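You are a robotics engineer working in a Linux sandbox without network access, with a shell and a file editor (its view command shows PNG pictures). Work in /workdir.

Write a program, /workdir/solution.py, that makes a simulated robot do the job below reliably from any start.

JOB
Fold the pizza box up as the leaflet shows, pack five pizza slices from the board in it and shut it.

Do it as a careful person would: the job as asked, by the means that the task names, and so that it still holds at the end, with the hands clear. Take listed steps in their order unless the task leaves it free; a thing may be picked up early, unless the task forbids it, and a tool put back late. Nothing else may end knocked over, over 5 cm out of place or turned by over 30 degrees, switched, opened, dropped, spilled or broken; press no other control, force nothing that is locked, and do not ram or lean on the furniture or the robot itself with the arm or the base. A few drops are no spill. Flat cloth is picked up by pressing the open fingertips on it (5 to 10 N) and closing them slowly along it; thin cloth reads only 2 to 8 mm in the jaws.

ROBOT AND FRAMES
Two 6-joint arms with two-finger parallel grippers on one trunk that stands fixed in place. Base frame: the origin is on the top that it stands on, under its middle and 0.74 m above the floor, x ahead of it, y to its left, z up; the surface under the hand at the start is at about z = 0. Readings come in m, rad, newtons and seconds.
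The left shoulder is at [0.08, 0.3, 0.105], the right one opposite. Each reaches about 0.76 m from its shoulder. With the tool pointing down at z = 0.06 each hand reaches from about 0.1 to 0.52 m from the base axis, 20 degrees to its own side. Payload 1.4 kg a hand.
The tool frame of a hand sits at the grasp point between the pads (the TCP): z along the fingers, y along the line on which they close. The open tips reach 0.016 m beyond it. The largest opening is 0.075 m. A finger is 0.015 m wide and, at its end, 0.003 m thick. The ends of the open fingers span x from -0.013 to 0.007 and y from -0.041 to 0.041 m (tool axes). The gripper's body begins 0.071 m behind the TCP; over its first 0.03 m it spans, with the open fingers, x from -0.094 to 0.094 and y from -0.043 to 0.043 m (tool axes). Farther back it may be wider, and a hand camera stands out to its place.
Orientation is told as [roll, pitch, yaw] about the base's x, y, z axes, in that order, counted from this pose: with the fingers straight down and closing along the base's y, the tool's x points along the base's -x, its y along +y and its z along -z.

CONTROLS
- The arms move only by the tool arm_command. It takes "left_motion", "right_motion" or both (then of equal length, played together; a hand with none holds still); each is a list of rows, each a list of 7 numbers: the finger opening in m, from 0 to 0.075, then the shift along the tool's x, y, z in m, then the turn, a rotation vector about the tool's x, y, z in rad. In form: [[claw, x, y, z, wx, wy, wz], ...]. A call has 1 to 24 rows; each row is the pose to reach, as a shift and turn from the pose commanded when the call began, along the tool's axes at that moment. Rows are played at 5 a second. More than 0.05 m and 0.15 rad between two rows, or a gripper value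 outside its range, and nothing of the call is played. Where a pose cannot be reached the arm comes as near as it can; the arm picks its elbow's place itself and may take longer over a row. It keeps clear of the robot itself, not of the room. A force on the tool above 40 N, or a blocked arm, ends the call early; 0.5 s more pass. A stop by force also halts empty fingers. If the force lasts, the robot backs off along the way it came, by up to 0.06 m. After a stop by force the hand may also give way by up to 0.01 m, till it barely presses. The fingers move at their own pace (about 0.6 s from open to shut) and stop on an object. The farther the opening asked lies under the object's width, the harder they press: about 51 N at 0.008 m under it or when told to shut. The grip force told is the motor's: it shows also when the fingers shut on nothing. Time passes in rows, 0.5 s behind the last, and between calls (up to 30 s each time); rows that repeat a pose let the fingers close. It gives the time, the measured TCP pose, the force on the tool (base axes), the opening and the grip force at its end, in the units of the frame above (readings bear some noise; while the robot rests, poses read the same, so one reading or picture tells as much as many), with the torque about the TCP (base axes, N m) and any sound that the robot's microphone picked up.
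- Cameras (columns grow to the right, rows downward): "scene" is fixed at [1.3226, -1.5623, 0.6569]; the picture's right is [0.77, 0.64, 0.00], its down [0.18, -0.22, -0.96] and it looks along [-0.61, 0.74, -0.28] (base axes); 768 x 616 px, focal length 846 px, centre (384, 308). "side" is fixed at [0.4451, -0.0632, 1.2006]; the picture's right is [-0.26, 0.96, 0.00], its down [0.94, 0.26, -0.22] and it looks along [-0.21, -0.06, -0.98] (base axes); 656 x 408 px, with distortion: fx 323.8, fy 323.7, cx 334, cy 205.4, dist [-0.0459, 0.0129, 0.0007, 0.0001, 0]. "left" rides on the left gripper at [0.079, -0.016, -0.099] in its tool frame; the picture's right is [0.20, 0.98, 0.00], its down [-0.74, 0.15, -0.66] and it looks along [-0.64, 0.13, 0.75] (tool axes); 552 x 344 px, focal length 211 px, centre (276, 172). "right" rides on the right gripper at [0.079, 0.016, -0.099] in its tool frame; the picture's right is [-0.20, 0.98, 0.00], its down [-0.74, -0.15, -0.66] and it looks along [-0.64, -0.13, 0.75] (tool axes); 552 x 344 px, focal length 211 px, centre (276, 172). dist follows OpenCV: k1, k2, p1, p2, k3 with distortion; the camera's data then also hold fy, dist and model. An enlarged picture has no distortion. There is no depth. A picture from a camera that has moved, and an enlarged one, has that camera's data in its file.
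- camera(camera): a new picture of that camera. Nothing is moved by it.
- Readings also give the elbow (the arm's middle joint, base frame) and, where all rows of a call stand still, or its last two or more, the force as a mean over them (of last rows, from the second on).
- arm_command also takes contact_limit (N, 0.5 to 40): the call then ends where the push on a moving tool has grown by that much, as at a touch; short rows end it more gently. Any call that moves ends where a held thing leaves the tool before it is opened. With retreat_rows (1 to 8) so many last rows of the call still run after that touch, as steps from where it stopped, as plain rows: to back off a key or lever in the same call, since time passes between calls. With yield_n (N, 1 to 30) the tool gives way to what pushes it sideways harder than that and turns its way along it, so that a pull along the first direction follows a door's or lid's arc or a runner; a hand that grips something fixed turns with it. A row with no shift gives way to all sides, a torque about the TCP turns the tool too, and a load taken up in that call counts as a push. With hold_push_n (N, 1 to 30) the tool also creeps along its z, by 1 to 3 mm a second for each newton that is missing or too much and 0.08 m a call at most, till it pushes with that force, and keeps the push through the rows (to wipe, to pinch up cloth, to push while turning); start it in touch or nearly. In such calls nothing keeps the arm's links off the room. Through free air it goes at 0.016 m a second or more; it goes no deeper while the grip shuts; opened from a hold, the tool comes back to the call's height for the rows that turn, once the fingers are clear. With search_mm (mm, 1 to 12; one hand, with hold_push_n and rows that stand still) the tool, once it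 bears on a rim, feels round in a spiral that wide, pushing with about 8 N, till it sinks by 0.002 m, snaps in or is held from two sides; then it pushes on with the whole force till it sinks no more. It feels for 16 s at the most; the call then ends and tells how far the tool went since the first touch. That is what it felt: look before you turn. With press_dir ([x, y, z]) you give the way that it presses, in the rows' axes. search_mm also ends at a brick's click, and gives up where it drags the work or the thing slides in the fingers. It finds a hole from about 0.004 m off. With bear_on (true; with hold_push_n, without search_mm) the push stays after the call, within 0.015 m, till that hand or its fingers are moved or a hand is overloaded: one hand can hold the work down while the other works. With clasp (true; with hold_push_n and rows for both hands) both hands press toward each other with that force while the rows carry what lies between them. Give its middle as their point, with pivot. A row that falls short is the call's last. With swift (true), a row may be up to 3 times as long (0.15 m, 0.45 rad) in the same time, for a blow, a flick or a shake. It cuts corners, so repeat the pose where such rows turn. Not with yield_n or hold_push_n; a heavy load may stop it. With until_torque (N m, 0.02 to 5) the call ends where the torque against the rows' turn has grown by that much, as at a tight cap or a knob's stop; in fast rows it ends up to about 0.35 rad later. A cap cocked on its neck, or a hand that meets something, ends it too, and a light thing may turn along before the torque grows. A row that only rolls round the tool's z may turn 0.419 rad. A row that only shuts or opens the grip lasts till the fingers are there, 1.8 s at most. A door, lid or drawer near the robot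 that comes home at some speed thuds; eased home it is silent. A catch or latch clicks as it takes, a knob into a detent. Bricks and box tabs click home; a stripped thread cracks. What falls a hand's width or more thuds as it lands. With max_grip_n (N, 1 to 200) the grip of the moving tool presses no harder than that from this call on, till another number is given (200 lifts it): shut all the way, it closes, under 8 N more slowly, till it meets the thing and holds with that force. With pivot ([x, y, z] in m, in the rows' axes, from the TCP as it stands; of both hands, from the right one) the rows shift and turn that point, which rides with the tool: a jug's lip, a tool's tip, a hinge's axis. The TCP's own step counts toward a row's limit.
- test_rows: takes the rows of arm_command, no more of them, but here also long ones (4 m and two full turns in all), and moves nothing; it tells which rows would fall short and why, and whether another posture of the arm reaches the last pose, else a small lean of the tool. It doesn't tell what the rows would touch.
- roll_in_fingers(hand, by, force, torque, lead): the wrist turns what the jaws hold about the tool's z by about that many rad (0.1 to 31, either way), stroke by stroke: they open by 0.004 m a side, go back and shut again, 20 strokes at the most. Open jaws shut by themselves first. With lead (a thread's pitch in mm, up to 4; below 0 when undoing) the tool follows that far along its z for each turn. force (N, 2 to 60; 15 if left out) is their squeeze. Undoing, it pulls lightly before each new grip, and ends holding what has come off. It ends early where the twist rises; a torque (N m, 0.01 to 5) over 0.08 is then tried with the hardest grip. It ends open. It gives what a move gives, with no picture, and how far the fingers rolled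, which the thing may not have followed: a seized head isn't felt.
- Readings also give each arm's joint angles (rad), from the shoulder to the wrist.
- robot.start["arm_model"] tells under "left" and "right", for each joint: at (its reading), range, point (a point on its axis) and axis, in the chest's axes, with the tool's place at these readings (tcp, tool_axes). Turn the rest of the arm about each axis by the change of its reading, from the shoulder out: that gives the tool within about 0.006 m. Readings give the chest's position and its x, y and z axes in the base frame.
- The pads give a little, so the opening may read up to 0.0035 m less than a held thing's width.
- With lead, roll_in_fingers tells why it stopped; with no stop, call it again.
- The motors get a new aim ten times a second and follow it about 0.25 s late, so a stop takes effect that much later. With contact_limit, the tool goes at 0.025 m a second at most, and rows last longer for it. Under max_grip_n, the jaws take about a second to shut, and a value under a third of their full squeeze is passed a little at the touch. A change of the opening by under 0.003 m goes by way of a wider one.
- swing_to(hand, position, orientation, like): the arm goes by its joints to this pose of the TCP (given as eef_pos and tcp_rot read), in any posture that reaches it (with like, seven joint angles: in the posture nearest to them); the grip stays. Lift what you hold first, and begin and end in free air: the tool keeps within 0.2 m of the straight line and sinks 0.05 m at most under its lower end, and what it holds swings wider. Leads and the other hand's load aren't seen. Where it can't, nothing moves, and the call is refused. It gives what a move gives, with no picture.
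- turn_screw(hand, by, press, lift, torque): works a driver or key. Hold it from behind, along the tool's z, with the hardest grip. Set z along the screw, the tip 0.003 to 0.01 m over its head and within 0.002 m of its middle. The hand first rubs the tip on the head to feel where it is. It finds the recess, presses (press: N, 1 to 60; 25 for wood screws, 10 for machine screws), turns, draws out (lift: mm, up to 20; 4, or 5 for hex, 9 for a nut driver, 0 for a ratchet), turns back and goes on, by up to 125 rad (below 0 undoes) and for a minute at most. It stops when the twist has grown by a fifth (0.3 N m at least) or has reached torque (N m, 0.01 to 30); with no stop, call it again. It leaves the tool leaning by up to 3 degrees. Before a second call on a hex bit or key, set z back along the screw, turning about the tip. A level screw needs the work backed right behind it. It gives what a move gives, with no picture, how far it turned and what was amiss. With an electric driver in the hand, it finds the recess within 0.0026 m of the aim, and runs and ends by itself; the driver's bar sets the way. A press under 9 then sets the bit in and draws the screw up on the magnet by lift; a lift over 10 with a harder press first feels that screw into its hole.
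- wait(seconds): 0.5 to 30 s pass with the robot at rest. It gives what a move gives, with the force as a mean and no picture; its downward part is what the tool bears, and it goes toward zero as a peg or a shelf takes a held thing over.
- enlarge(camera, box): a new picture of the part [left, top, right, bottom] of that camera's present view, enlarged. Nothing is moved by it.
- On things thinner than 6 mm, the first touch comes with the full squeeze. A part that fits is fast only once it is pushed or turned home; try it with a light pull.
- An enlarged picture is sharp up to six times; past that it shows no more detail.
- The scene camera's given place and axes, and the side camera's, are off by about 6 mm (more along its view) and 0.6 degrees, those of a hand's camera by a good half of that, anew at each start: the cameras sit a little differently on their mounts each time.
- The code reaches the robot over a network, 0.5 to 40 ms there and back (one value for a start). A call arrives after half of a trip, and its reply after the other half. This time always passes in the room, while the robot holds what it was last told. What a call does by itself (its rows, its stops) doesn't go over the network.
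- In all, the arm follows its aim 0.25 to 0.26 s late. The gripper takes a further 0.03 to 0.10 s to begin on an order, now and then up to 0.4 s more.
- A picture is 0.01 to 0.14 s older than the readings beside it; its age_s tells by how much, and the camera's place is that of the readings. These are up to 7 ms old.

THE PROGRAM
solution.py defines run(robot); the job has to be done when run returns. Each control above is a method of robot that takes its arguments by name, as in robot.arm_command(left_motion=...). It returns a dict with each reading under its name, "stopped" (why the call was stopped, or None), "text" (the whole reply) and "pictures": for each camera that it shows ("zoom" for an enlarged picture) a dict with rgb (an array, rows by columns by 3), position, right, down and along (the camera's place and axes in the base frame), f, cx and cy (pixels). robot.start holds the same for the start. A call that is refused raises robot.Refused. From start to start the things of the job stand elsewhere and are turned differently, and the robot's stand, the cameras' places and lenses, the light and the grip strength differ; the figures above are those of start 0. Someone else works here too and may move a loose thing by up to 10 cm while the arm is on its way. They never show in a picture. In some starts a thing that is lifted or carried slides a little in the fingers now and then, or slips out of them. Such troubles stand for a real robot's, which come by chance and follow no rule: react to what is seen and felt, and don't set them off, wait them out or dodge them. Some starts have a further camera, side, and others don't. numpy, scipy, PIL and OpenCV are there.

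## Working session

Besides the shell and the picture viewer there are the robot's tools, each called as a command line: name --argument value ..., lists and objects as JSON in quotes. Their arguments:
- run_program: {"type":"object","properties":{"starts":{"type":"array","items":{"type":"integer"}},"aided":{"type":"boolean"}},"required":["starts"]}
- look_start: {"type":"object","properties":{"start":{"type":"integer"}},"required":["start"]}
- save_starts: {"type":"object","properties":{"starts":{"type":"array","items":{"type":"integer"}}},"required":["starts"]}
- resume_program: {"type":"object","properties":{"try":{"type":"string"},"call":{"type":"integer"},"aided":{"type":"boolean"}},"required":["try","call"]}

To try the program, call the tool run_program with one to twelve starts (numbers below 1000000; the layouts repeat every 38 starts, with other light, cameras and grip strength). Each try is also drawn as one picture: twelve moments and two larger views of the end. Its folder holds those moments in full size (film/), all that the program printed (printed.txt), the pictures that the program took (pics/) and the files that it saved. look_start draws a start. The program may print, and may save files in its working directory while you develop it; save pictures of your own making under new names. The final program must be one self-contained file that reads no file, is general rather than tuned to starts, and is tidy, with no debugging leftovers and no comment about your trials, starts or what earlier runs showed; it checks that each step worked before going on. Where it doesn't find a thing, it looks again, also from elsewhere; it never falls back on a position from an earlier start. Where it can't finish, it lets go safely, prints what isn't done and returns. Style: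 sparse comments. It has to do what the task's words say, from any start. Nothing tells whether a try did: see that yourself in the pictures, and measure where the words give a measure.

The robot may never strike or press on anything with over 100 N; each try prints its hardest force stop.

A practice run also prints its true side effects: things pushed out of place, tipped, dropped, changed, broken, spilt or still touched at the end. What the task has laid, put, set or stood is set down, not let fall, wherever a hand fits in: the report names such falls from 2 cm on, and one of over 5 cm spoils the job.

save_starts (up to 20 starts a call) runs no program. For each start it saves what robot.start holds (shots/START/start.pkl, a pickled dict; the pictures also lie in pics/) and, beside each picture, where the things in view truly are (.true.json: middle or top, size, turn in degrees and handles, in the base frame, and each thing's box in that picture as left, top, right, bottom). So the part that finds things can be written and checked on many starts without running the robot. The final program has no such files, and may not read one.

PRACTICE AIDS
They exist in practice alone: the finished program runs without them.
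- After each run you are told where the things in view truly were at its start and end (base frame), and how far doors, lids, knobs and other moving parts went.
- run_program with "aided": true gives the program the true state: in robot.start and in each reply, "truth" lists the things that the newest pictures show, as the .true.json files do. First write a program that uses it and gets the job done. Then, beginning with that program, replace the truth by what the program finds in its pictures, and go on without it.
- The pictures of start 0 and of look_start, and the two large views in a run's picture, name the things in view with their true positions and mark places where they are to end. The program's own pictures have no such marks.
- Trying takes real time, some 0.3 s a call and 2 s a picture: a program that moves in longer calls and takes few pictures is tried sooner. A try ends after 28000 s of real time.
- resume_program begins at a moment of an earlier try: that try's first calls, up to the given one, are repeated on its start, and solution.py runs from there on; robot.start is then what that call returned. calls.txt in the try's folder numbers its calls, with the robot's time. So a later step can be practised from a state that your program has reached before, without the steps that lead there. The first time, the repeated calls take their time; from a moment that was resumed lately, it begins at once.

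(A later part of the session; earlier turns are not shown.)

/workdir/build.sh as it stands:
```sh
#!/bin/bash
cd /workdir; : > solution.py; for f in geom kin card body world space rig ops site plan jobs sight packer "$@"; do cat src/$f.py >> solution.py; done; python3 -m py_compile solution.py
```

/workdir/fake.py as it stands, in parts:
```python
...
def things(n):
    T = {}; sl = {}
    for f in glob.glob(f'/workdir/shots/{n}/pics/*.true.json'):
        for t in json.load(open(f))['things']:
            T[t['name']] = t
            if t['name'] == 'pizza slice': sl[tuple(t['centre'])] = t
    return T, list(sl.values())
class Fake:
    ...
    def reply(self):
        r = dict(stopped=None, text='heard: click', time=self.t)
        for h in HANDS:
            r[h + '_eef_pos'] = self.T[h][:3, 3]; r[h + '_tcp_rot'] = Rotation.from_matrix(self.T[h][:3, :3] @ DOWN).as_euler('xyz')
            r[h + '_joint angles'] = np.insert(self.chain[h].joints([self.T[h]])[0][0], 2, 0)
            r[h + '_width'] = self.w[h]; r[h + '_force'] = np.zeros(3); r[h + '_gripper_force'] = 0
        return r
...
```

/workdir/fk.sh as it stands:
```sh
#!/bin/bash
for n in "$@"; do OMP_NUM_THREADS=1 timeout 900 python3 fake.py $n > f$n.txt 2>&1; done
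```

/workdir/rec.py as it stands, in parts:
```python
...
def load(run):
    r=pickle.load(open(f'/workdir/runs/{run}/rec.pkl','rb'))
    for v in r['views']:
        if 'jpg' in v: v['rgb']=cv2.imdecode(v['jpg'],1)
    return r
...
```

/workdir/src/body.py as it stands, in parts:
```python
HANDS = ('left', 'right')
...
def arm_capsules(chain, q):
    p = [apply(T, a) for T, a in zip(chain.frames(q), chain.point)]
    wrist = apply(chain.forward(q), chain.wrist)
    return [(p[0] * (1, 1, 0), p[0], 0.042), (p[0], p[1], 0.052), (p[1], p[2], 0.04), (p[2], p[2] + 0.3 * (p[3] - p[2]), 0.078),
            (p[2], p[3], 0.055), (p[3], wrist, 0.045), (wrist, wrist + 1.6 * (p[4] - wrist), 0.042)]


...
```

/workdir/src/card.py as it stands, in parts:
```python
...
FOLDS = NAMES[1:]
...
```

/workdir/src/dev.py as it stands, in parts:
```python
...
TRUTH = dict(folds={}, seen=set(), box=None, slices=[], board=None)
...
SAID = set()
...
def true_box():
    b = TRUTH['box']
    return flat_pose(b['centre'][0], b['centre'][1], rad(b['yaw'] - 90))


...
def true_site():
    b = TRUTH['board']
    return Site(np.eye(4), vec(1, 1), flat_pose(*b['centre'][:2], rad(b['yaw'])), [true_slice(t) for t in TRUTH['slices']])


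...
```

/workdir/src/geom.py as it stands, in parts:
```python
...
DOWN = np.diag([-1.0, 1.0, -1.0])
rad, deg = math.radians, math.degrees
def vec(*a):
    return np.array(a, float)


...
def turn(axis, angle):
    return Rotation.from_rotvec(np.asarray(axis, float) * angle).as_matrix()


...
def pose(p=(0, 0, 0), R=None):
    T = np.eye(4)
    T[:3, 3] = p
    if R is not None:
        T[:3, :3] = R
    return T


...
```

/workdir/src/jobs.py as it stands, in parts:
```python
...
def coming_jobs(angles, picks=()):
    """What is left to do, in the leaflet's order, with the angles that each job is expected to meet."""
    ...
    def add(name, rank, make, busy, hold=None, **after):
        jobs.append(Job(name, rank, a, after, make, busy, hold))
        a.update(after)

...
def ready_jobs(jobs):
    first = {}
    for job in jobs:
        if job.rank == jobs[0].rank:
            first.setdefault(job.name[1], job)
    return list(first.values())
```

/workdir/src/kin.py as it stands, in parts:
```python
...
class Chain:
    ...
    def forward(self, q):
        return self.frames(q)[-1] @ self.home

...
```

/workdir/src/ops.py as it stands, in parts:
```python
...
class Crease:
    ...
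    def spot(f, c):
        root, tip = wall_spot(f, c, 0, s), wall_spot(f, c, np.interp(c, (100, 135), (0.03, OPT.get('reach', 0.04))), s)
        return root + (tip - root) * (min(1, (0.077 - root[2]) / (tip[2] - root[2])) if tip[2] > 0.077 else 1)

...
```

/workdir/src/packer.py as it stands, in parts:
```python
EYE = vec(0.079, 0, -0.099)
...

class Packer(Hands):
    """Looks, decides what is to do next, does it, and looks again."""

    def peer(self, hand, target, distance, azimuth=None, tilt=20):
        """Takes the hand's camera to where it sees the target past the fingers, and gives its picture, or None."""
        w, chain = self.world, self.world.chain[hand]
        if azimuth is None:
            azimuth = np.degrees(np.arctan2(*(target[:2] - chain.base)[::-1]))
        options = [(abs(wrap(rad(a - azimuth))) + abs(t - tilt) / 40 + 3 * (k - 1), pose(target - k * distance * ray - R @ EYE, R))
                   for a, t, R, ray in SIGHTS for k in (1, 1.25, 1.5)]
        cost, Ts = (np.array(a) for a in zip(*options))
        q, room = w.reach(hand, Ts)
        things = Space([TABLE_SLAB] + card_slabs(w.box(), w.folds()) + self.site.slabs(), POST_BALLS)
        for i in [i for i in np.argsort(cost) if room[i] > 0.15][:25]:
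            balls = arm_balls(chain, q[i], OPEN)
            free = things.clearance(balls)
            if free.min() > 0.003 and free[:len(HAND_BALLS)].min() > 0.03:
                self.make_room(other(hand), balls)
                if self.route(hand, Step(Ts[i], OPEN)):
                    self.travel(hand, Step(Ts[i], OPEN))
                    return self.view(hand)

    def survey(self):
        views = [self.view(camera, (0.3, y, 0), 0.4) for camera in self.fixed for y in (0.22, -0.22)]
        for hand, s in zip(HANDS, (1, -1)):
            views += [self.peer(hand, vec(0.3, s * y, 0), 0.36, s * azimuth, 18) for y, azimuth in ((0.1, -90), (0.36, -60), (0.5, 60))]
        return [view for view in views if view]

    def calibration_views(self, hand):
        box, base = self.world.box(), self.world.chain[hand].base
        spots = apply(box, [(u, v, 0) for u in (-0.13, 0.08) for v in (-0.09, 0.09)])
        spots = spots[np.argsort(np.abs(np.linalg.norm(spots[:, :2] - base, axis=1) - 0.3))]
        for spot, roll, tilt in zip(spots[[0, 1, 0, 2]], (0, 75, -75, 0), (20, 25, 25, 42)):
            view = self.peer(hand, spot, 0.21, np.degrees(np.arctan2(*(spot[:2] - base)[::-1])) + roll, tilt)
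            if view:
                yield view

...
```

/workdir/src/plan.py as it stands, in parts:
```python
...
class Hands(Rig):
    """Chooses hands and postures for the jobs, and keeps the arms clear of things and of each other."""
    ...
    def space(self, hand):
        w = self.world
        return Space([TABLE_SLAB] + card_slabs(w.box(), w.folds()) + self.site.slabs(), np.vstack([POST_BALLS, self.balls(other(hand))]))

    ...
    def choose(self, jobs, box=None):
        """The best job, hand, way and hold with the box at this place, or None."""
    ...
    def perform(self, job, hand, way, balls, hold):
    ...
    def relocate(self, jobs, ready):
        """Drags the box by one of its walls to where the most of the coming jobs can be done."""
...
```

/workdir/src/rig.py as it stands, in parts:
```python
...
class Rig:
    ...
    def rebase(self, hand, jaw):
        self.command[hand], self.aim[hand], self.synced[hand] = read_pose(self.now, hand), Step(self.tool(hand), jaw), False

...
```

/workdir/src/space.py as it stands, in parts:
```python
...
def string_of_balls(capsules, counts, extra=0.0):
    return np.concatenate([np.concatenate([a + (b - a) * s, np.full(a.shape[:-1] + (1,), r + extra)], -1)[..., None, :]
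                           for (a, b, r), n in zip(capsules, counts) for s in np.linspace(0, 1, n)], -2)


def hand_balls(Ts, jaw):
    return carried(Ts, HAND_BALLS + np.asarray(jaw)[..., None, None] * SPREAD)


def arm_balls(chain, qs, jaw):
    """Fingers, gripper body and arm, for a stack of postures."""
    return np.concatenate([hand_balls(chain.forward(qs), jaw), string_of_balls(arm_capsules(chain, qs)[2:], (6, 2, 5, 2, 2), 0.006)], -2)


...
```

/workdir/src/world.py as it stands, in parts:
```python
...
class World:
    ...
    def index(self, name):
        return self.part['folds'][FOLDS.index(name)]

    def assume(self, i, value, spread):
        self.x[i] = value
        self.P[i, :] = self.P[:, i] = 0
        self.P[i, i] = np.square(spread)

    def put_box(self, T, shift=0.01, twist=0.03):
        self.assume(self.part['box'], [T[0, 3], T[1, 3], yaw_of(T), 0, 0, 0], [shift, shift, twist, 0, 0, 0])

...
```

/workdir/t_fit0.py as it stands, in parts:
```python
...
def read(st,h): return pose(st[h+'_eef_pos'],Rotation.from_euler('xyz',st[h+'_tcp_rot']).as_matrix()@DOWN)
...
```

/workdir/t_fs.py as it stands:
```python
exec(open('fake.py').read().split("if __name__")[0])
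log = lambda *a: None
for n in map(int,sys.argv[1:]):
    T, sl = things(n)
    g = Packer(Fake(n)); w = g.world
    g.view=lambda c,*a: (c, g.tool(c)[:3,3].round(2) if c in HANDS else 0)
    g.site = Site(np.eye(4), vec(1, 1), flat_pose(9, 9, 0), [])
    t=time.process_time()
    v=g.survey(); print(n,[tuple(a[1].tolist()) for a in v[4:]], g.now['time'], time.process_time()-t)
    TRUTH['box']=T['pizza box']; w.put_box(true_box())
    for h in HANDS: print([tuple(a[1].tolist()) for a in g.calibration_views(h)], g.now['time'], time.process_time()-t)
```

```bash
cd /workdir; pkill -f fk.sh; pkill -f fake.py; python3 - <<'E'
s=open('/workdir/src/space.py').read()
s=s.replace("""    return np.concatenate([hand_balls(chain.forward(qs), jaw), string_of_balls(arm_capsules(chain, qs)[2:], (6, 2, 5, 2, 2), 0.006)], -2)""",
"""    arm = string_of_balls(arm_capsules(chain, qs)[2:], (6, 2, 5, 2, 2), 0.006)
    return np.concatenate([hand_balls(chain.forward(qs), jaw), arm[..., 1:, :]], -2)""")
open('/workdir/src/space.py','w').write(s)
s=open('/workdir/src/packer.py').read()
a=s.index('EYE ='); b=s.index('class Packer')
s=s[:a]+'''EYE, GAZE = vec(0.079, 0, -0.099), vec(-0.31, 0, 0.95)
SIGHTS = [(roll, turn(Y, -rad(lean)) @ turn(X, rad(side)) @ turn(Z, rad(roll)) @ DOWN)
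          for roll in range(-100, 101, 25) for lean in (-15, 0, 12, 24, 36) for side in (-20, 0, 20)]


'''+s[b:]
a=s.index('    def peer'); b=s.index('        cost, Ts =')
s=s[:a]+'''    def peer(self, hand, target, distance, roll=0, tilt=20):
        """Takes the hand's camera to where it sees the target past the fingers, and gives its picture, or None."""
        w, chain = self.world, self.world.chain[hand]
        facing = turn(Z, math.atan2(*(target[:2] - chain.base)[::-1]))
        options = [(abs(r - roll) / 60 + abs(deg(math.acos(-(R @ GAZE)[2])) - tilt) / 40 + 3 * (k - 1),
                    pose(target - facing @ R @ (k * distance * GAZE + EYE), facing @ R)) for r, R in SIGHTS for k in (1, 1.25, 1.5)]
'''+s[b:]
s=s.replace("""self.peer(hand, vec(0.3, s * y, 0), 0.36, s * azimuth, 18) for y, azimuth in ((0.1, -90), (0.36, -60), (0.5, 60))]""",
"""self.peer(hand, vec(x, s * y, 0), 0.38, s * roll, 30) for x, y, roll in ((0.4, 0.5, 50), (0.42, 0.24, 0), (0.3, 0.05, -75))]""")
s=s.replace("view = self.peer(hand, spot, 0.21, np.degrees(np.arctan2(*(spot[:2] - base)[::-1])) + roll, tilt)","view = self.peer(hand, spot, 0.21, roll, tilt)")
open('/workdir/src/packer.py','w').write(s)

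s=open('/workdir/fake.py').read()
a=s.index('def go(')
s=s[:a]+'''def setup(n):
    T, sl = things(n)
    g = Hands(Fake(n)); w = g.world
    TRUTH.update(box=T['pizza box'], board=T.get('board') or dict(centre=np.mean([t['centre'] for t in sl],0),yaw=sl[0]['yaw']), slices=sl)
    g.site = true_site()
    g.site.table, g.site.half = pickle.load(open('/workdir/tables.pkl', 'rb'))[n]
    w.put_box(true_box())
    return g
def restore(n):
    g = setup(n)
    a, g.world.x, g.site.slices, g.robot.T, g.robot.w, g.aim0, g.holding = pickle.load(open(f'/workdir/fail{n}.pkl', 'rb'))
    g.now = g.robot.reply()
    for h in HANDS: g.rebase(h, g.robot.w[h])
    return g, a
def go(n):
    g = setup(n); w = g.world
    a = dict.fromkeys(FOLDS, 0.0)
    picks = None; snags = 0
    for _ in range(70):
        if picks is None or len(picks) != len(g.site.slices): picks = [g.picks(p) for p in g.site.slices]
        jobs = coming_jobs(a, picks)
        if not jobs: print('DONE', round(g.now['time']), 'cpu', round(time.process_time())); break
        t = time.process_time()
        ready = ready_jobs(jobs)
        state = pickle.dumps((a, w.x, g.site.slices, g.robot.T, g.robot.w, None, g.holding))
        try:
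            choice = g.choose(ready)
            if choice:
                job, h = choice[:2]
                g.job_name = job.name
                g.perform(*choice)
                a.update(job.after)
                for name, v in a.items(): w.assume(w.index(name), rad(v), 0)
                print(f'{job.name[0]} {job.name[1]} {h[0]} cost {choice[2].cost:.1f} t={g.now["time"]:.0f} cpu {time.process_time() - t:.1f}', flush=True)
            else:
                g.job_name = ('drag', 'box')
                h = g.relocate(jobs, ready)
                print(f'#{h[0]}', *(w.x[:3] * [1e3, 1e3, 57.3]).round().astype(int), f'cpu {time.process_time() - t:.1f}', flush=True)
        except Snag as e:
            print('SNAG', e, [j.name for j in ready], flush=True)
            open(f'/workdir/fail{n}.pkl', 'wb').write(state)
            g.tries[g.job_name] += 1; snags += 1
            if 'place' in str(e) or snags > 3: break
if __name__ == '__main__':
    SAID.add('heard: click'); log = lambda *a: None
    go(int(sys.argv[1]))
'''
open('/workdir/fake.py','w').write(s)
E
cat > fs.sh <<'E'
for n in "$@"; do echo -n "== $n: "; sed -E "s/ cost.*//; s/ cpu [0-9]+\.[0-9].*//; s/[(',)]//g; s/ slice//" f$n.txt | tail -50 | tr '\n' '|' | cut -c1-800; echo; done
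E
chmod +x fs.sh; python3 t_fs.py 1 11; (./fk.sh 0 3 4 10 13 > /dev/null 2>&1 & ./fk.sh 8 9 11 14 18 > /dev/null 2>&1; wait); ./fs.sh 0 3 4 10 13 8 9 11 14 18
```

```text
1 [(0.3, 0.41, 0.23), (0.28, 0.26, 0.22), (0.25, 0.16, 0.24), (0.3, -0.41, 0.23), (0.28, -0.26, 0.22), (0.25, -0.16, 0.24)] 23.4 0.31380452800000014
[(0.16, -0.04, 0.1), (0.37, -0.02, 0.1), (0.15, -0.05, 0.1), (0.16, -0.2, 0.1)] 49.3 0.6549232440000001
[(0.17, -0.03, 0.1), (0.36, -0.21, 0.1), (0.17, -0.07, 0.1), (0.35, -0.06, 0.1)] 66.6 0.967135582
11 [(0.3, 0.41, 0.23), (0.28, 0.26, 0.22), (0.25, 0.16, 0.24), (0.3, -0.41, 0.23), (0.28, -0.26, 0.22), (0.25, -0.16, 0.24)] 24.2 0.3526884589999999
[(0.34, 0.26, 0.1), (0.14, 0.08, 0.1), (0.31, 0.25, 0.1), (0.32, 0.1, 0.1)] 38.0 0.6116108150000001
[(0.13, 0.06, 0.1), (0.32, 0.08, 0.1), (0.14, 0.04, 0.1), (0.11, 0.21, 0.1)] 56.400000000000006 1.099879521
== 0: pry side+ r|pry side- r|press side+ r|press side- r|tuck ear- r|tuck heel+ l|tuck ear+ l|#r 256 -180 107|tuck heel- r|pry inner r|#r 236 -200 97|raise front l|#r 236 -120 87|lock front l|pry wing- r|press wing- r|#r 376 -380 -63|pry wing+ r|pry flap r|press flap r|press wing+ r|#r 376 -360 -143|#r 296 -160 117|raise lid r|pack0 r|pack1 r|pack2 l|pack3 r|pack4 r|SNAG no place for the box [shut lid]|

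== 3: pry side- l|press side- l|#l 121 30 -167|pry side+ l|press side+ l|tuck heel+ r|tuck ear+ r|SNAG no free path [tuck ear- tuck heel-]|tuck heel- l|SNAG no free path [tuck ear-]|SNAG no free path [tuck ear-]|SNAG no free path [tuck ear-]|

== 4: pry side+ r|pry side- r|press side+ r|press side- r|tuck heel- r|tuck ear- r|tuck ear+ l|#r 322 -163 -71|tuck heel+ l|pry inner r|raise front r|lock front r|#r 322 57 19|pry wing- l|press wing- r|#l 342 57 39|pry flap l|press flap l|#l 362 37 49|pry wing+ r|press wing+ r|#l 422 -83 69|#r 322 -183 109|raise lid r|pack0 r|pack1 r|pack2 r|pack3 r|pack4 r|SNAG no place for the box [shut lid]|

== 10: pry side- l|press side- l|#r 140 -26 -24|pry side+ r|press side+ r|tuck ear+ l|tuck ear- r|tuck heel+ l|#r 220 54 46|tuck heel- r|pry inner l|raise front l|lock front l|#l 280 94 46|pry wing- r|press wing- r|#l 300 114 46|pry flap l|press flap l|#l 320 54 66|pry wing+ r|press wing+ r|#l 280 54 136|raise lid r|pack0 l|pack1 l|pack2 l|SNAG no place for the box [pack3]|

== 13: pry side- r|press side- r|#r 369 -281 -10|pry side+ r|press side+ r|tuck heel+ l|tuck ear- r|tuck heel- r|tuck ear+ r|pry inner r|#r 369 -301 90|raise front l|SNAG no place for the box [lock front]|

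== 8: pry side+ r|pry side- r|press side+ r|press side- r|tuck ear- r|tuck heel- r|#r 275 -185 -72|tuck ear+ r|#r 275 -65 -12|#l 315 155 68|tuck heel+ r|pry inner l|raise front l|lock front l|#l 235 115 48|pry wing- r|press wing- r|SNAG no place for the box [pry wing+ pry flap]|

== 9: pry side- r|press side- r|#r 312 -258 180|pry side+ r|press side+ r|tuck ear- l|tuck heel+ r|tuck ear+ r|#r 332 -318 100|tuck heel- r|pry inner r|raise front l|SNAG no place for the box [lock front]|

== 11: pry side- l|pry side+ l|press side- l|press side+ l|tuck ear+ l|tuck heel- r|tuck ear- r|#l 274 144 65|tuck heel+ r|pry inner l|raise front l|lock front l|pry wing- r|pry flap l|press wing- r|press flap l|#l 314 144 65|pry wing+ r|press wing+ r|#l 314 84 135|raise lid r|pack0 l|pack1 l|pack2 l|pack3 l|pack4 l|shut lid r|DONE 459 cpu 55|

== 14: pry side+ l|pry side- l|press side+ l|press side- l|tuck ear+ l|tuck heel- r|tuck ear- r|#l 282 144 66|tuck heel+ l|pry inner l|raise front l|lock front l|pry wing- r|press wing- r|pry flap l|press flap l|#l 322 144 66|pry wing+ r|press wing+ r|#l 322 84 136|raise lid r|pack0 l|pack1 l|pack2 l|pack3 l|pack4 l|shut lid r|DONE 447 cpu 61|

== 18: pry side- l|pry side+ r|press side- l|press side+ r|tuck ear- r|tuck ear+ r|tuck heel- r|tuck heel+ l|pry inner r|raise front r|lock front r|pry wing+ l|press wing+ l|#r 278 -120 -54|pry flap r|press flap r|#r 298 -80 -74|pry wing- l|press wing- l|#r 358 0 -44|raise lid r|pack0 l|SNAG no place for the box [pack1]|
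```

```bash
cd /workdir; ./build.sh dbg dev e18 && python3 - <<'E'
import pickle
src=open('/workdir/solution.py').read()
import ast; ast.parse(src); print(len(src.splitlines()))
E
python3 -m pyflakes solution.py 2>/dev/null | head; rm -f log.txt
```

```text
2105
```

run_program --starts '[1,39,5,43,6,44,11,49,14,52,0,4]' --aided true

```text
start 1: the program ran to its end; ended at 628 s after 352 calls; force stops 0; side effects: none; picture: runs/040_start1/film.png
truly, at the start (base frame, m): pizza box middle [0.298, -0.133, 0.002], turned 91.0 degrees; pizza slice middle [0.358, 0.288, 0.022], turned 102.0 degrees; pizza box inside top [0.297, -0.133, 0.003], turned 91.0 degrees; pizza slice middle [0.39, 0.138, 0.022], turned 103.0 degrees; pizza slice middle [0.227, 0.217, 0.022], turned 104.0 degrees; pizza slice middle [0.241, 0.136, 0.022], turned 97.0 degrees; pizza slice middle [0.377, 0.214, 0.022], turned 99.0 degrees; pizza box left front ear middle [0.405, -0.283, 0.002], turned to -0.0 degrees (shut 90.0, open 0.0); pizza box left side middle [0.3, -0.284, 0.002], turned to 0.0 degrees (shut 90.0, open 0.0); board middle [0.303, 0.199, 0.006], turned 101.0 degrees; pizza box front wall middle [0.402, -0.132, 0.002], turned to -0.0 degrees (shut 90.0, open 0.0); pizza box wall top middle [0.43, -0.132, 0.002], turned to -0.0 degrees (shut 90.0, open 0.0); pizza box inner wall middle [0.457, -0.132, 0.002], turned to -0.0 degrees (shut 90.0, open 0.0); pizza box left back ear middle [0.197, -0.285, 0.002], turned to 0.0 degrees (shut 90.0, open 0.0); pizza box back wall middle [0.195, -0.134, 0.002], turned to -0.0 degrees (shut 90.0, open 0.0); pizza box right front ear middle [0.402, 0.019, 0.002], turned to -0.0 degrees (shut 90.0,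 open 0.0)
truly, at the end (base frame, m): pizza box middle [0.323, -0.195, 0.002], turned -155.0 degrees; pizza slice middle [0.356, 0.305, 0.022], turned 103.0 degrees; pizza box inside top [0.324, -0.197, 0.003], turned -155.0 degrees; pizza slice middle [0.39, 0.155, 0.022], turned 104.0 degrees; pizza slice middle [0.226, 0.232, 0.022], turned 105.0 degrees; pizza slice middle [0.242, 0.151, 0.022], turned 98.0 degrees; pizza slice middle [0.376, 0.231, 0.022], turned 100.0 degrees; pizza box left side middle [0.456, -0.134, 0.016], turned to 35.7 degrees (shut 90.0, open 0.0); pizza box inner wall middle [0.26, -0.06, 0.036], turned to 24.8 degrees (shut 90.0, open 0.0); pizza box wall top middle [0.268, -0.078, 0.017], turned to 3.7 degrees (shut 90.0, open 0.0); pizza box left front ear middle [0.407, -0.043, 0.024], turned to 21.2 degrees (shut 90.0, open 0.0); pizza box left back ear middle [0.499, -0.228, 0.016], turned to 0.7 degrees (shut 90.0, open 0.0); pizza box front wall middle [0.28, -0.102, 0.009], turned to 17.1 degrees (shut 90.0, open 0.0); pizza box back wall middle [0.366, -0.29, 0.002], turned to -0.0 degrees (shut 90.0, open 0.0); pizza box right front ear middle [0.193, -0.167, 0.033], turned to 79.8 degrees (shut 90.0, open 0.0); pizza box left lid wing middle [0.537, -0.323, 0.002], turned to 0.3 degrees (shut 90.0, open 0.0)
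truly, parts that move: pizza box left front ear turns from 90 (shut) to 0 (open) degrees: -0 at the start, -7.1 to 42.5 on the way, 21.2 at the end; pizza box left side turns from 90 (shut) to 0 (open) degrees: 0 at the start, 0 to 139.5 on the way, 35.7 at the end; pizza box front wall turns from 90 (shut) to 0 (open) degrees: -0 at the start, -4.3 to 38.5 on the way, 17.1 at the end; pizza box wall top turns from 90 (shut) to 0 (open) degrees: -0 at the start, -0.1 to 13.2 on the way, 3.7 at the end; pizza box inner wall turns from 90 (shut) to 0 (open) degrees: -0 at the start, -0 to 49.8 on the way, 24.8 at the end; pizza box left back ear turns from 90 (shut) to 0 (open) degrees: 0 at the start, -7.3 to 3.5 on the way, 0.7 at the end; pizza box back wall turns from 90 (shut) to 0 (open) degrees: -0 at the start, -2.1 to 1.1 on the way, -0 at the end; pizza box right front ear turns from 90 (shut) to 0 (open) degrees: -0 at the start, -5.9 to 157.9 on the way, 79.8 at the end

start 39: the program ran to its end; ended at 660 s after 356 calls; force stops 0; side effects: pizza box right side is still touched; picture: runs/040_start39/film.png
truly, at the start (base frame, m): pizza box middle [0.298, -0.133, 0.002], turned 91.0 degrees; pizza slice middle [0.358, 0.288, 0.022], turned 102.0 degrees; pizza box inside top [0.297, -0.133, 0.003], turned 91.0 degrees; pizza slice middle [0.39, 0.138, 0.022], turned 103.0 degrees; pizza slice middle [0.227, 0.217, 0.022], turned 104.0 degrees; pizza slice middle [0.241, 0.136, 0.022], turned 97.0 degrees; pizza slice middle [0.377, 0.214, 0.022], turned 99.0 degrees; pizza box left front ear middle [0.405, -0.283, 0.002], turned to -0.0 degrees (shut 90.0, open 0.0); pizza box left side middle [0.3, -0.284, 0.002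], turned to 0.0 degrees (shut 90.0, open 0.0); board middle [0.303, 0.199, 0.006], turned 101.0 degrees; pizza box front wall middle [0.402, -0.132, 0.002], turned to -0.0 degrees (shut 90.0, open 0.0); pizza box wall top middle [0.43, -0.132, 0.002], turned to -0.0 degrees (shut 90.0, open 0.0); pizza box inner wall middle [0.457, -0.132, 0.002], turned to -0.0 degrees (shut 90.0, open 0.0); pizza box left back ear middle [0.197, -0.285, 0.002], turned to 0.0 degrees (shut 90.0, open 0.0); pizza box back wall middle [0.195, -0.134, 0.002], turned to -0.0 degrees (shut 90.0, open 0.0); pizza box right front ear middle [0.402, 0.019, 0.002], turned to -0.0 degrees (shut 90.0, open 0.0)
truly, at the end (base frame, m): pizza box middle [0.267, -0.17, 0.002], turned -135.0 degrees; pizza slice middle [0.353, 0.295, 0.022], turned 102.0 degrees; pizza box inside top [0.268, -0.171, 0.003], turned -135.0 degrees; pizza slice middle [0.385, 0.145, 0.022], turned 103.0 degrees; pizza slice middle [0.222, 0.225, 0.022], turned 104.0 degrees; pizza slice middle [0.236, 0.143, 0.022], turned 97.0 degrees; pizza slice middle [0.372, 0.221, 0.022], turned 99.0 degrees; pizza box right side middle [0.176, -0.26, 0.026], turned to 88.3 degrees (shut 90.0, open 0.0); pizza box right back ear middle [0.251, -0.296, 0.027], turned to 83.8 degrees (shut 90.0, open 0.0); pizza box left front ear middle [0.285, -0.004, 0.026], turned to 1.2 degrees (shut 90.0, open 0.0); pizza box left side middle [0.36, -0.078, 0.026], turned to 79.9 degrees (shut 90.0, open 0.0); pizza box right front ear middle [0.14, -0.182, 0.027], turned to 81.1 degrees (shut 90.0, open 0.0); pizza box front wall middle [0.194, -0.097, 0.002], turned to 0.1 degrees (shut 90.0, open 0.0); pizza box wall top middle [0.174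, -0.077, 0.003], turned to 20.8 degrees (shut 90.0, open 0.0); pizza box inner wall middle [0.156, -0.059, 0.012], turned to -0.4 degrees (shut 90.0, open 0.0); pizza box back wall middle [0.34, -0.244, 0.002], turned to -0.1 degrees (shut 90.0, open 0.0)
truly, parts that move: pizza box left front ear turns from 90 (shut) to 0 (open) degrees: -0 at the start, -7.2 to 11.6 on the way, 1.2 at the end; pizza box left side turns from 90 (shut) to 0 (open) degrees: 0 at the start, 0 to 139.6 on the way, 79.9 at the end; pizza box front wall turns from 90 (shut) to 0 (open) degrees: -0 at the start, -1.4 to 0.6 on the way, 0.1 at the end; pizza box wall top turns from 90 (shut) to 0 (open) degrees: -0 at the start, -0.2 to 20.9 on the way, 20.8 at the end; pizza box inner wall turns from 90 (shut) to 0 (open) degrees: -0 at the start, -1.3 to 1.2 on the way, -0.4 at the end; pizza box left back ear turns from 90 (shut) to 0 (open) degrees: 0 at the start, -7.4 to 1.7 on the way, 1.3 at the end; pizza box back wall turns from 90 (shut) to 0 (open) degrees: -0 at the start, -0.8 to 0.4 on the way, -0.1 at the end; pizza box right front ear turns from 90 (shut) to 0 (open) degrees: -0 at the start, -4.4 to 159.4 on the way, 81.1 at the end

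start 5: the program ran to its end; ended at 629 s after 334 calls; force stops 0; side effects: none; picture: runs/040_start5/film.png
truly, at the start (base frame, m): pizza box middle [0.252, 0.087, 0.002], turned 77.0 degrees; pizza slice middle [0.39, 0.374, 0.022], turned -142.0 degrees; pizza box inside top [0.25, 0.088, 0.003], turned 77.0 degrees; pizza slice middle [0.51, 0.287, 0.022], turned -140.0 degrees; pizza slice middle [0.578, 0.335, 0.022], turned -147.0 degrees; pizza slice middle [0.449, 0.423, 0.022], turned -145.0 degrees; pizza slice middle [0.512, 0.468, 0.022], turned -141.0 degrees; pizza box left front ear middle [0.32, -0.083, 0.002], turned to -0.0 degrees (shut 90.0, open 0.0); pizza box right lid wing middle [0.083, 0.27, 0.002], turned to 0.0 degrees (shut 90.0, open 0.0); pizza box right back ear middle [0.185, 0.257, 0.002], turned to 0.0 degrees (shut 90.0, open 0.0); pizza box left side middle [0.218, -0.06, 0.002], turned to 0.0 degrees (shut 90.0, open 0.0); pizza box right side middle [0.286, 0.235, 0.002], turned to 0.0 degrees (shut 90.0, open 0.0); pizza box inner wall middle [0.407, 0.052, 0.002], turned to -0.0 degrees (shut 90.0, open 0.0); pizza box wall top middle [0.38, 0.058, 0.002], turned to -0.0 degrees (shut 90.0, open 0.0); pizza box front wall middle [0.353, 0.064, 0.002], turned to -0.0 degrees (shut 90.0, open 0.0); board middle [0.494, 0.363, 0.006], turned -143.0 degrees
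truly, at the end (base frame, m): pizza box middle [0.278, 0.077, 0.002], turned 124.0 degrees; pizza slice middle [0.39, 0.374, 0.022], turned -142.0 degrees; pizza box inside top [0.276, 0.076, 0.003], turned 124.0 degrees; pizza slice middle [0.51, 0.287, 0.022], turned -140.0 degrees; pizza slice middle [0.578, 0.335, 0.022], turned -147.0 degrees; pizza slice middle [0.449, 0.423, 0.022], turned -145.0 degrees; pizza slice middle [0.512, 0.468, 0.022], turned -141.0 degrees; pizza box left side middle [0.355, -0.037, 0.024], turned to 64.0 degrees (shut 90.0, open 0.0); pizza box left front ear middle [0.441, 0.024, 0.025], turned to 4.7 degrees (shut 90.0, open 0.0); pizza box left back ear middle [0.268, -0.091, 0.026], turned to 10.9 degrees (shut 90.0, open 0.0); pizza box front wall middle [0.364, 0.135, 0.002], turned to 0.1 degrees (shut 90.0, open 0.0); pizza box back wall middle [0.192, 0.018, 0.002], turned to 0.0 degrees (shut 90.0, open 0.0); pizza box wall top middle [0.387, 0.151, 0.002], turned to 2.0 degrees (shut 90.0, open 0.0); pizza box inner wall middle [0.408, 0.166, 0.009], turned to 15.5 degrees (shut 90.0, open 0.0); pizza box left lid wing middle [0.187, -0.155, 0.002], turned to 0.2 degrees (shut 90.0, open 0.0); pizza box lid middle [0.111, -0.037, 0.002], turned to -0.0 degrees (shut 90.0, open 0.0)
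truly, parts that move: pizza box left front ear turns from 90 (shut) to 0 (open) degrees: -0 at the start, -10.7 to 14.6 on the way, 4.7 at the end; pizza box right lid wing turns from 90 (shut) to 0 (open) degrees: 0 at the start, 0 to 0.3 on the way, 0.3 at the end; pizza box right back ear turns from 90 (shut) to 0 (open) degrees: 0 at the start, -7 to 16.2 on the way, 1.6 at the end; pizza box left side turns from 90 (shut) to 0 (open) degrees: 0 at the start, 0 to 141.2 on the way, 64 at the end; pizza box right side turns from 90 (shut) to 0 (open) degrees: 0 at the start, 0 to 139.4 on the way, 78.1 at the end; pizza box inner wall turns from 90 (shut) to 0 (open) degrees: -0 at the start, -0 to 15.5 on the way, 15.5 at the end; pizza box wall top turns from 90 (shut) to 0 (open) degrees: -0 at the start, -0.2 to 2 on the way, 2 at the end; pizza box front wall turns from 90 (shut) to 0 (open) degrees: -0 at the start, -2.6 to 1 on the way, 0.1 at the end

start 43: the program ran to its end; ended at 524 s after 293 calls; force stops 0; side effects: none; picture: runs/040_start43/film.png
truly, at the start (base frame, m): pizza box middle [0.252, 0.087, 0.002], turned 77.0 degrees; pizza slice middle [0.39, 0.374, 0.022], turned -142.0 degrees; pizza box inside top [0.25, 0.088, 0.003], turned 77.0 degrees; pizza slice middle [0.51, 0.287, 0.022], turned -140.0 degrees; pizza slice middle [0.578, 0.335, 0.022], turned -147.0 degrees; pizza slice middle [0.449, 0.423, 0.022], turned -145.0 degrees; pizza slice middle [0.512, 0.468, 0.022], turned -141.0 degrees; pizza box left front ear middle [0.32, -0.083, 0.002], turned to -0.0 degrees (shut 90.0, open 0.0); pizza box right lid wing middle [0.083, 0.27, 0.002], turned to 0.0 degrees (shut 90.0, open 0.0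); pizza box right back ear middle [0.185, 0.257, 0.002], turned to 0.0 degrees (shut 90.0, open 0.0); pizza box left side middle [0.218, -0.06, 0.002], turned to 0.0 degrees (shut 90.0, open 0.0); pizza box right side middle [0.286, 0.235, 0.002], turned to 0.0 degrees (shut 90.0, open 0.0); pizza box inner wall middle [0.407, 0.052, 0.002], turned to -0.0 degrees (shut 90.0, open 0.0); pizza box wall top middle [0.38, 0.058, 0.002], turned to -0.0 degrees (shut 90.0, open 0.0); pizza box front wall middle [0.353, 0.064, 0.002], turned to -0.0 degrees (shut 90.0, open 0.0); board middle [0.494, 0.363, 0.006], turned -143.0 degrees
truly, at the end (base frame, m): pizza box middle [0.235, 0.121, 0.002], turned 77.0 degrees; pizza slice middle [0.39, 0.374, 0.022], turned -142.0 degrees; pizza box inside top [0.233, 0.122, 0.003], turned 77.0 degrees; pizza slice middle [0.51, 0.287, 0.022], turned -140.0 degrees; pizza slice middle [0.578, 0.335, 0.022], turned -147.0 degrees; pizza slice middle [0.449, 0.423, 0.022], turned -145.0 degrees; pizza slice middle [0.512, 0.468, 0.022], turned -141.0 degrees; pizza box left side middle [0.2, -0.026, 0.002], turned to 0.2 degrees (shut 90.0, open 0.0); pizza box left back ear middle [0.099, -0.002, 0.002], turned to 0.1 degrees (shut 90.0, open 0.0); pizza box left front ear middle [0.302, -0.05, 0.002], turned to 0.3 degrees (shut 90.0, open 0.0); pizza box back wall middle [0.134, 0.145, 0.002], turned to 0.1 degrees (shut 90.0, open 0.0); pizza box front wall middle [0.336, 0.097, 0.002], turned to 0.0 degrees (shut 90.0, open 0.0); pizza box wall top middle [0.363, 0.091, 0.002], turned to -0.1 degrees (shut 90.0, open 0.0); pizza box inner wall middle [0.389, 0.084, 0.002], turned to -0.0 degrees (shut 90.0, open 0.0);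 pizza box left lid wing middle [0.002, 0.032, 0.002], turned to 0.4 degrees (shut 90.0, open 0.0); pizza box lid middle [0.038, 0.168, 0.002], turned to -0.1 degrees (shut 90.0, open 0.0)
truly, parts that move: pizza box left front ear turns from 90 (shut) to 0 (open) degrees: -0 at the start, -0 to 0.4 on the way, 0.3 at the end; pizza box right lid wing turns from 90 (shut) to 0 (open) degrees: 0 at the start, 0 to 0.2 on the way, 0.2 at the end; pizza box right back ear turns from 90 (shut) to 0 (open) degrees: 0 at the start, 0 to 0.4 on the way, 0.4 at the end; pizza box left side turns from 90 (shut) to 0 (open) degrees: 0 at the start, -0.1 to 0.4 on the way, 0.2 at the end; pizza box right side turns from 90 (shut) to 0 (open) degrees: 0 at the start, -0.1 to 0.6 on the way, 0.2 at the end; pizza box inner wall turns from 90 (shut) to 0 (open) degrees: -0 at the start, -0 to -0 on the way, -0 at the end; pizza box wall top turns from 90 (shut) to 0 (open) degrees: -0 at the start, -0.1 to -0 on the way, -0.1 at the end; pizza box front wall turns from 90 (shut) to 0 (open) degrees: -0 at the start, -0 to 0.5 on the way, 0 at the end

start 6: the program ran to its end; ended at 470 s after 257 calls; force stops 0; side effects: none; picture: runs/040_start6/film.png
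truly, at the start (base frame, m): pizza box middle [0.224, 0.055, 0.002], turned 51.0 degrees; pizza slice middle [0.565, 0.341, 0.022], turned 60.0 degrees; pizza box inside top [0.223, 0.056, 0.003], turned 51.0 degrees; pizza slice middle [0.529, 0.273, 0.022], turned 57.0 degrees; pizza slice middle [0.376, 0.305, 0.022], turned 55.0 degrees; pizza slice middle [0.42, 0.376, 0.022], turned 62.0 degrees; pizza slice middle [0.488, 0.208, 0.022], turned 61.0 degrees; board middle [0.465, 0.311, 0.006], turned 59.0 degrees; pizza box right side middle [0.319, 0.173, 0.002], turned to 0.0 degrees (shut 90.0, open 0.0); pizza box right back ear middle [0.238, 0.237, 0.002], turned to 0.0 degrees (shut 90.0, open 0.0); pizza box right front ear middle [0.4, 0.107, 0.002], turned to -0.0 degrees (shut 90.0, open 0.0); pizza box right lid wing middle [0.152, 0.293, 0.002], turned to 0.0 degrees (shut 90.0, open 0.0); pizza box left front ear middle [0.211, -0.129, 0.002], turned to -0.0 degrees (shut 90.0, open 0.0); pizza box inner wall middle [0.348, -0.045, 0.002], turned to -0.0 degrees (shut 90.0, open 0.0); pizza box wall top middle [0.327, -0.028, 0.002], turned to -0.0 degrees (shut 90.0, open 0.0); pizza box front wall middle [0.305, -0.01, 0.002], turned to -0.0 degrees (shut 90.0, open 0.0)
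truly, at the end (base frame, m): pizza box middle [0.193, 0.051, 0.002], turned 51.0 degrees; pizza slice middle [0.565, 0.341, 0.022], turned 60.0 degrees; pizza box inside top [0.191, 0.052, 0.003], turned 51.0 degrees; pizza slice middle [0.529, 0.273, 0.022], turned 57.0 degrees; pizza slice middle [0.376, 0.305, 0.022], turned 55.0 degrees; pizza slice middle [0.42, 0.376, 0.022], turned 62.0 degrees; pizza slice middle [0.488, 0.208, 0.022], turned 61.0 degrees; pizza box left side middle [0.097, -0.066, 0.005], turned to 7.8 degrees (shut 90.0, open 0.0); pizza box left back ear middle [0.017, 0.0, 0.005], turned to 0.2 degrees (shut 90.0, open 0.0); pizza box left front ear middle [0.178, -0.132, 0.005], turned to 0.2 degrees (shut 90.0, open 0.0); pizza box front wall middle [0.273, -0.015, 0.002], turned to 0.1 degrees (shut 90.0, open 0.0); pizza box back wall middle [0.112, 0.117, 0.002], turned to 0.1 degrees (shut 90.0, open 0.0); pizza box wall top middle [0.294, -0.033, 0.002], turned to 0.3 degrees (shut 90.0, open 0.0); pizza box inner wall middle [0.316, -0.05, 0.002], turned to 0.6 degrees (shut 90.0, open 0.0); pizza box left lid wing middle [-0.055, 0.072, 0.002], turned to 0.2 degrees (shut 90.0, open 0.0); pizza box lid middle [0.036, 0.179, 0.002], turned to -0.1 degrees (shut 90.0, open 0.0)
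truly, parts that move: pizza box right side turns from 90 (shut) to 0 (open) degrees: 0 at the start, 0 to 140.7 on the way, 80.1 at the end; pizza box right back ear turns from 90 (shut) to 0 (open) degrees: 0 at the start, -9.5 to 0.1 on the way, -0.1 at the end; pizza box right front ear turns from 90 (shut) to 0 (open) degrees: -0 at the start, -9.3 to 9.5 on the way, 0.9 at the end; pizza box right lid wing turns from 90 (shut) to 0 (open) degrees: 0 at the start, 0 to 0.2 on the way, 0.1 at the end; pizza box left front ear turns from 90 (shut) to 0 (open) degrees: -0 at the start, -0 to 0.3 on the way, 0.2 at the end; pizza box inner wall turns from 90 (shut) to 0 (open) degrees: -0 at the start, -0 to 0.6 on the way, 0.6 at the end; pizza box wall top turns from 90 (shut) to 0 (open) degrees: -0 at the start, -0.1 to 0.3 on the way, 0.3 at the end; pizza box front wall turns from 90 (shut) to 0 (open) degrees: -0 at the start, -0.8 to 0.3 on the way, 0.1 at the end

start 44: the program ran to its end; ended at 556 s after 347 calls; force stops 0; side effects: none; picture: runs/040_start44/film.png
truly, at the start (base frame, m): pizza box middle [0.224, 0.055, 0.002], turned 51.0 degrees; pizza slice middle [0.565, 0.341, 0.022], turned 60.0 degrees; pizza box inside top [0.223, 0.056, 0.003], turned 51.0 degrees; pizza slice middle [0.529, 0.273, 0.022], turned 57.0 degrees; pizza slice middle [0.376, 0.305, 0.022], turned 55.0 degrees; pizza slice middle [0.42, 0.376, 0.022], turned 62.0 degrees; pizza slice middle [0.488, 0.208, 0.022], turned 61.0 degrees; board middle [0.465, 0.311, 0.006], turned 59.0 degrees; pizza box right side middle [0.319, 0.173, 0.002], turned to 0.0 degrees (shut 90.0, open 0.0); pizza box right back ear middle [0.238, 0.237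, 0.002], turned to 0.0 degrees (shut 90.0, open 0.0); pizza box right front ear middle [0.4, 0.107, 0.002], turned to -0.0 degrees (shut 90.0, open 0.0); pizza box right lid wing middle [0.152, 0.293, 0.002], turned to 0.0 degrees (shut 90.0, open 0.0); pizza box left front ear middle [0.211, -0.129, 0.002], turned to -0.0 degrees (shut 90.0, open 0.0); pizza box inner wall middle [0.348, -0.045, 0.002], turned to -0.0 degrees (shut 90.0, open 0.0); pizza box wall top middle [0.327, -0.028, 0.002], turned to -0.0 degrees (shut 90.0, open 0.0); pizza box front wall middle [0.305, -0.01, 0.002], turned to -0.0 degrees (shut 90.0, open 0.0)
truly, at the end (base frame, m): pizza box middle [0.08, 0.02, 0.002], turned 113.0 degrees; pizza slice middle [0.594, 0.352, 0.022], turned 51.0 degrees; pizza box inside top [0.078, 0.019, 0.003], turned 113.0 degrees; pizza slice middle [0.548, 0.291, 0.022], turned 48.0 degrees; pizza slice middle [0.402, 0.346, 0.022], turned 47.0 degrees; pizza slice middle [0.456, 0.409, 0.022], turned 54.0 degrees; pizza slice middle [0.497, 0.232, 0.022], turned 52.0 degrees; pizza box left side middle [0.138, -0.119, 0.005], turned to 7.8 degrees (shut 90.0, open 0.0); pizza box inner wall middle [0.216, 0.077, 0.026], turned to 1.3 degrees (shut 90.0, open 0.0); pizza box left back ear middle [0.043, -0.159, 0.005], turned to 0.3 degrees (shut 90.0, open 0.0); pizza box wall top middle [0.2, 0.07, 0.005], turned to 49.0 degrees (shut 90.0, open 0.0); pizza box front wall middle [0.175, 0.06, 0.002], turned to 0.9 degrees (shut 90.0, open 0.0); pizza box right front ear middle [0.126, 0.18, 0.026], turned to 1.2 degrees (shut 90.0, open 0.0); pizza box back wall middle [-0.016, -0.02, 0.002], turned to 0.1 degrees (shut 90.0, open 0.0); pizza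 box left front ear middle [0.235, -0.079, 0.005], turned to 0.6 degrees (shut 90.0, open 0.0); pizza box left lid wing middle [-0.055, -0.19, 0.002], turned to 0.5 degrees (shut 90.0, open 0.0)
truly, parts that move: pizza box right side turns from 90 (shut) to 0 (open) degrees: 0 at the start, 0 to 144.4 on the way, 82 at the end; pizza box right back ear turns from 90 (shut) to 0 (open) degrees: 0 at the start, -17.9 to 18.9 on the way, 5.5 at the end; pizza box right front ear turns from 90 (shut) to 0 (open) degrees: -0 at the start, -17.7 to 12.6 on the way, 1.2 at the end; pizza box right lid wing turns from 90 (shut) to 0 (open) degrees: 0 at the start, 0 to 0.2 on the way, 0.2 at the end; pizza box left front ear turns from 90 (shut) to 0 (open) degrees: -0 at the start, -0 to 1.2 on the way, 0.6 at the end; pizza box inner wall turns from 90 (shut) to 0 (open) degrees: -0 at the start, -0.7 to 9.2 on the way, 1.3 at the end; pizza box wall top turns from 90 (shut) to 0 (open) degrees: -0 at the start, -0.2 to 96.1 on the way, 49 at the end; pizza box front wall turns from 90 (shut) to 0 (open) degrees: -0 at the start, -0.9 to 2.4 on the way, 0.9 at the end

start 11: the program ran to its end; ended at 207 s after 137 calls; force stops 0; side effects: none; picture: runs/040_start11/film.png
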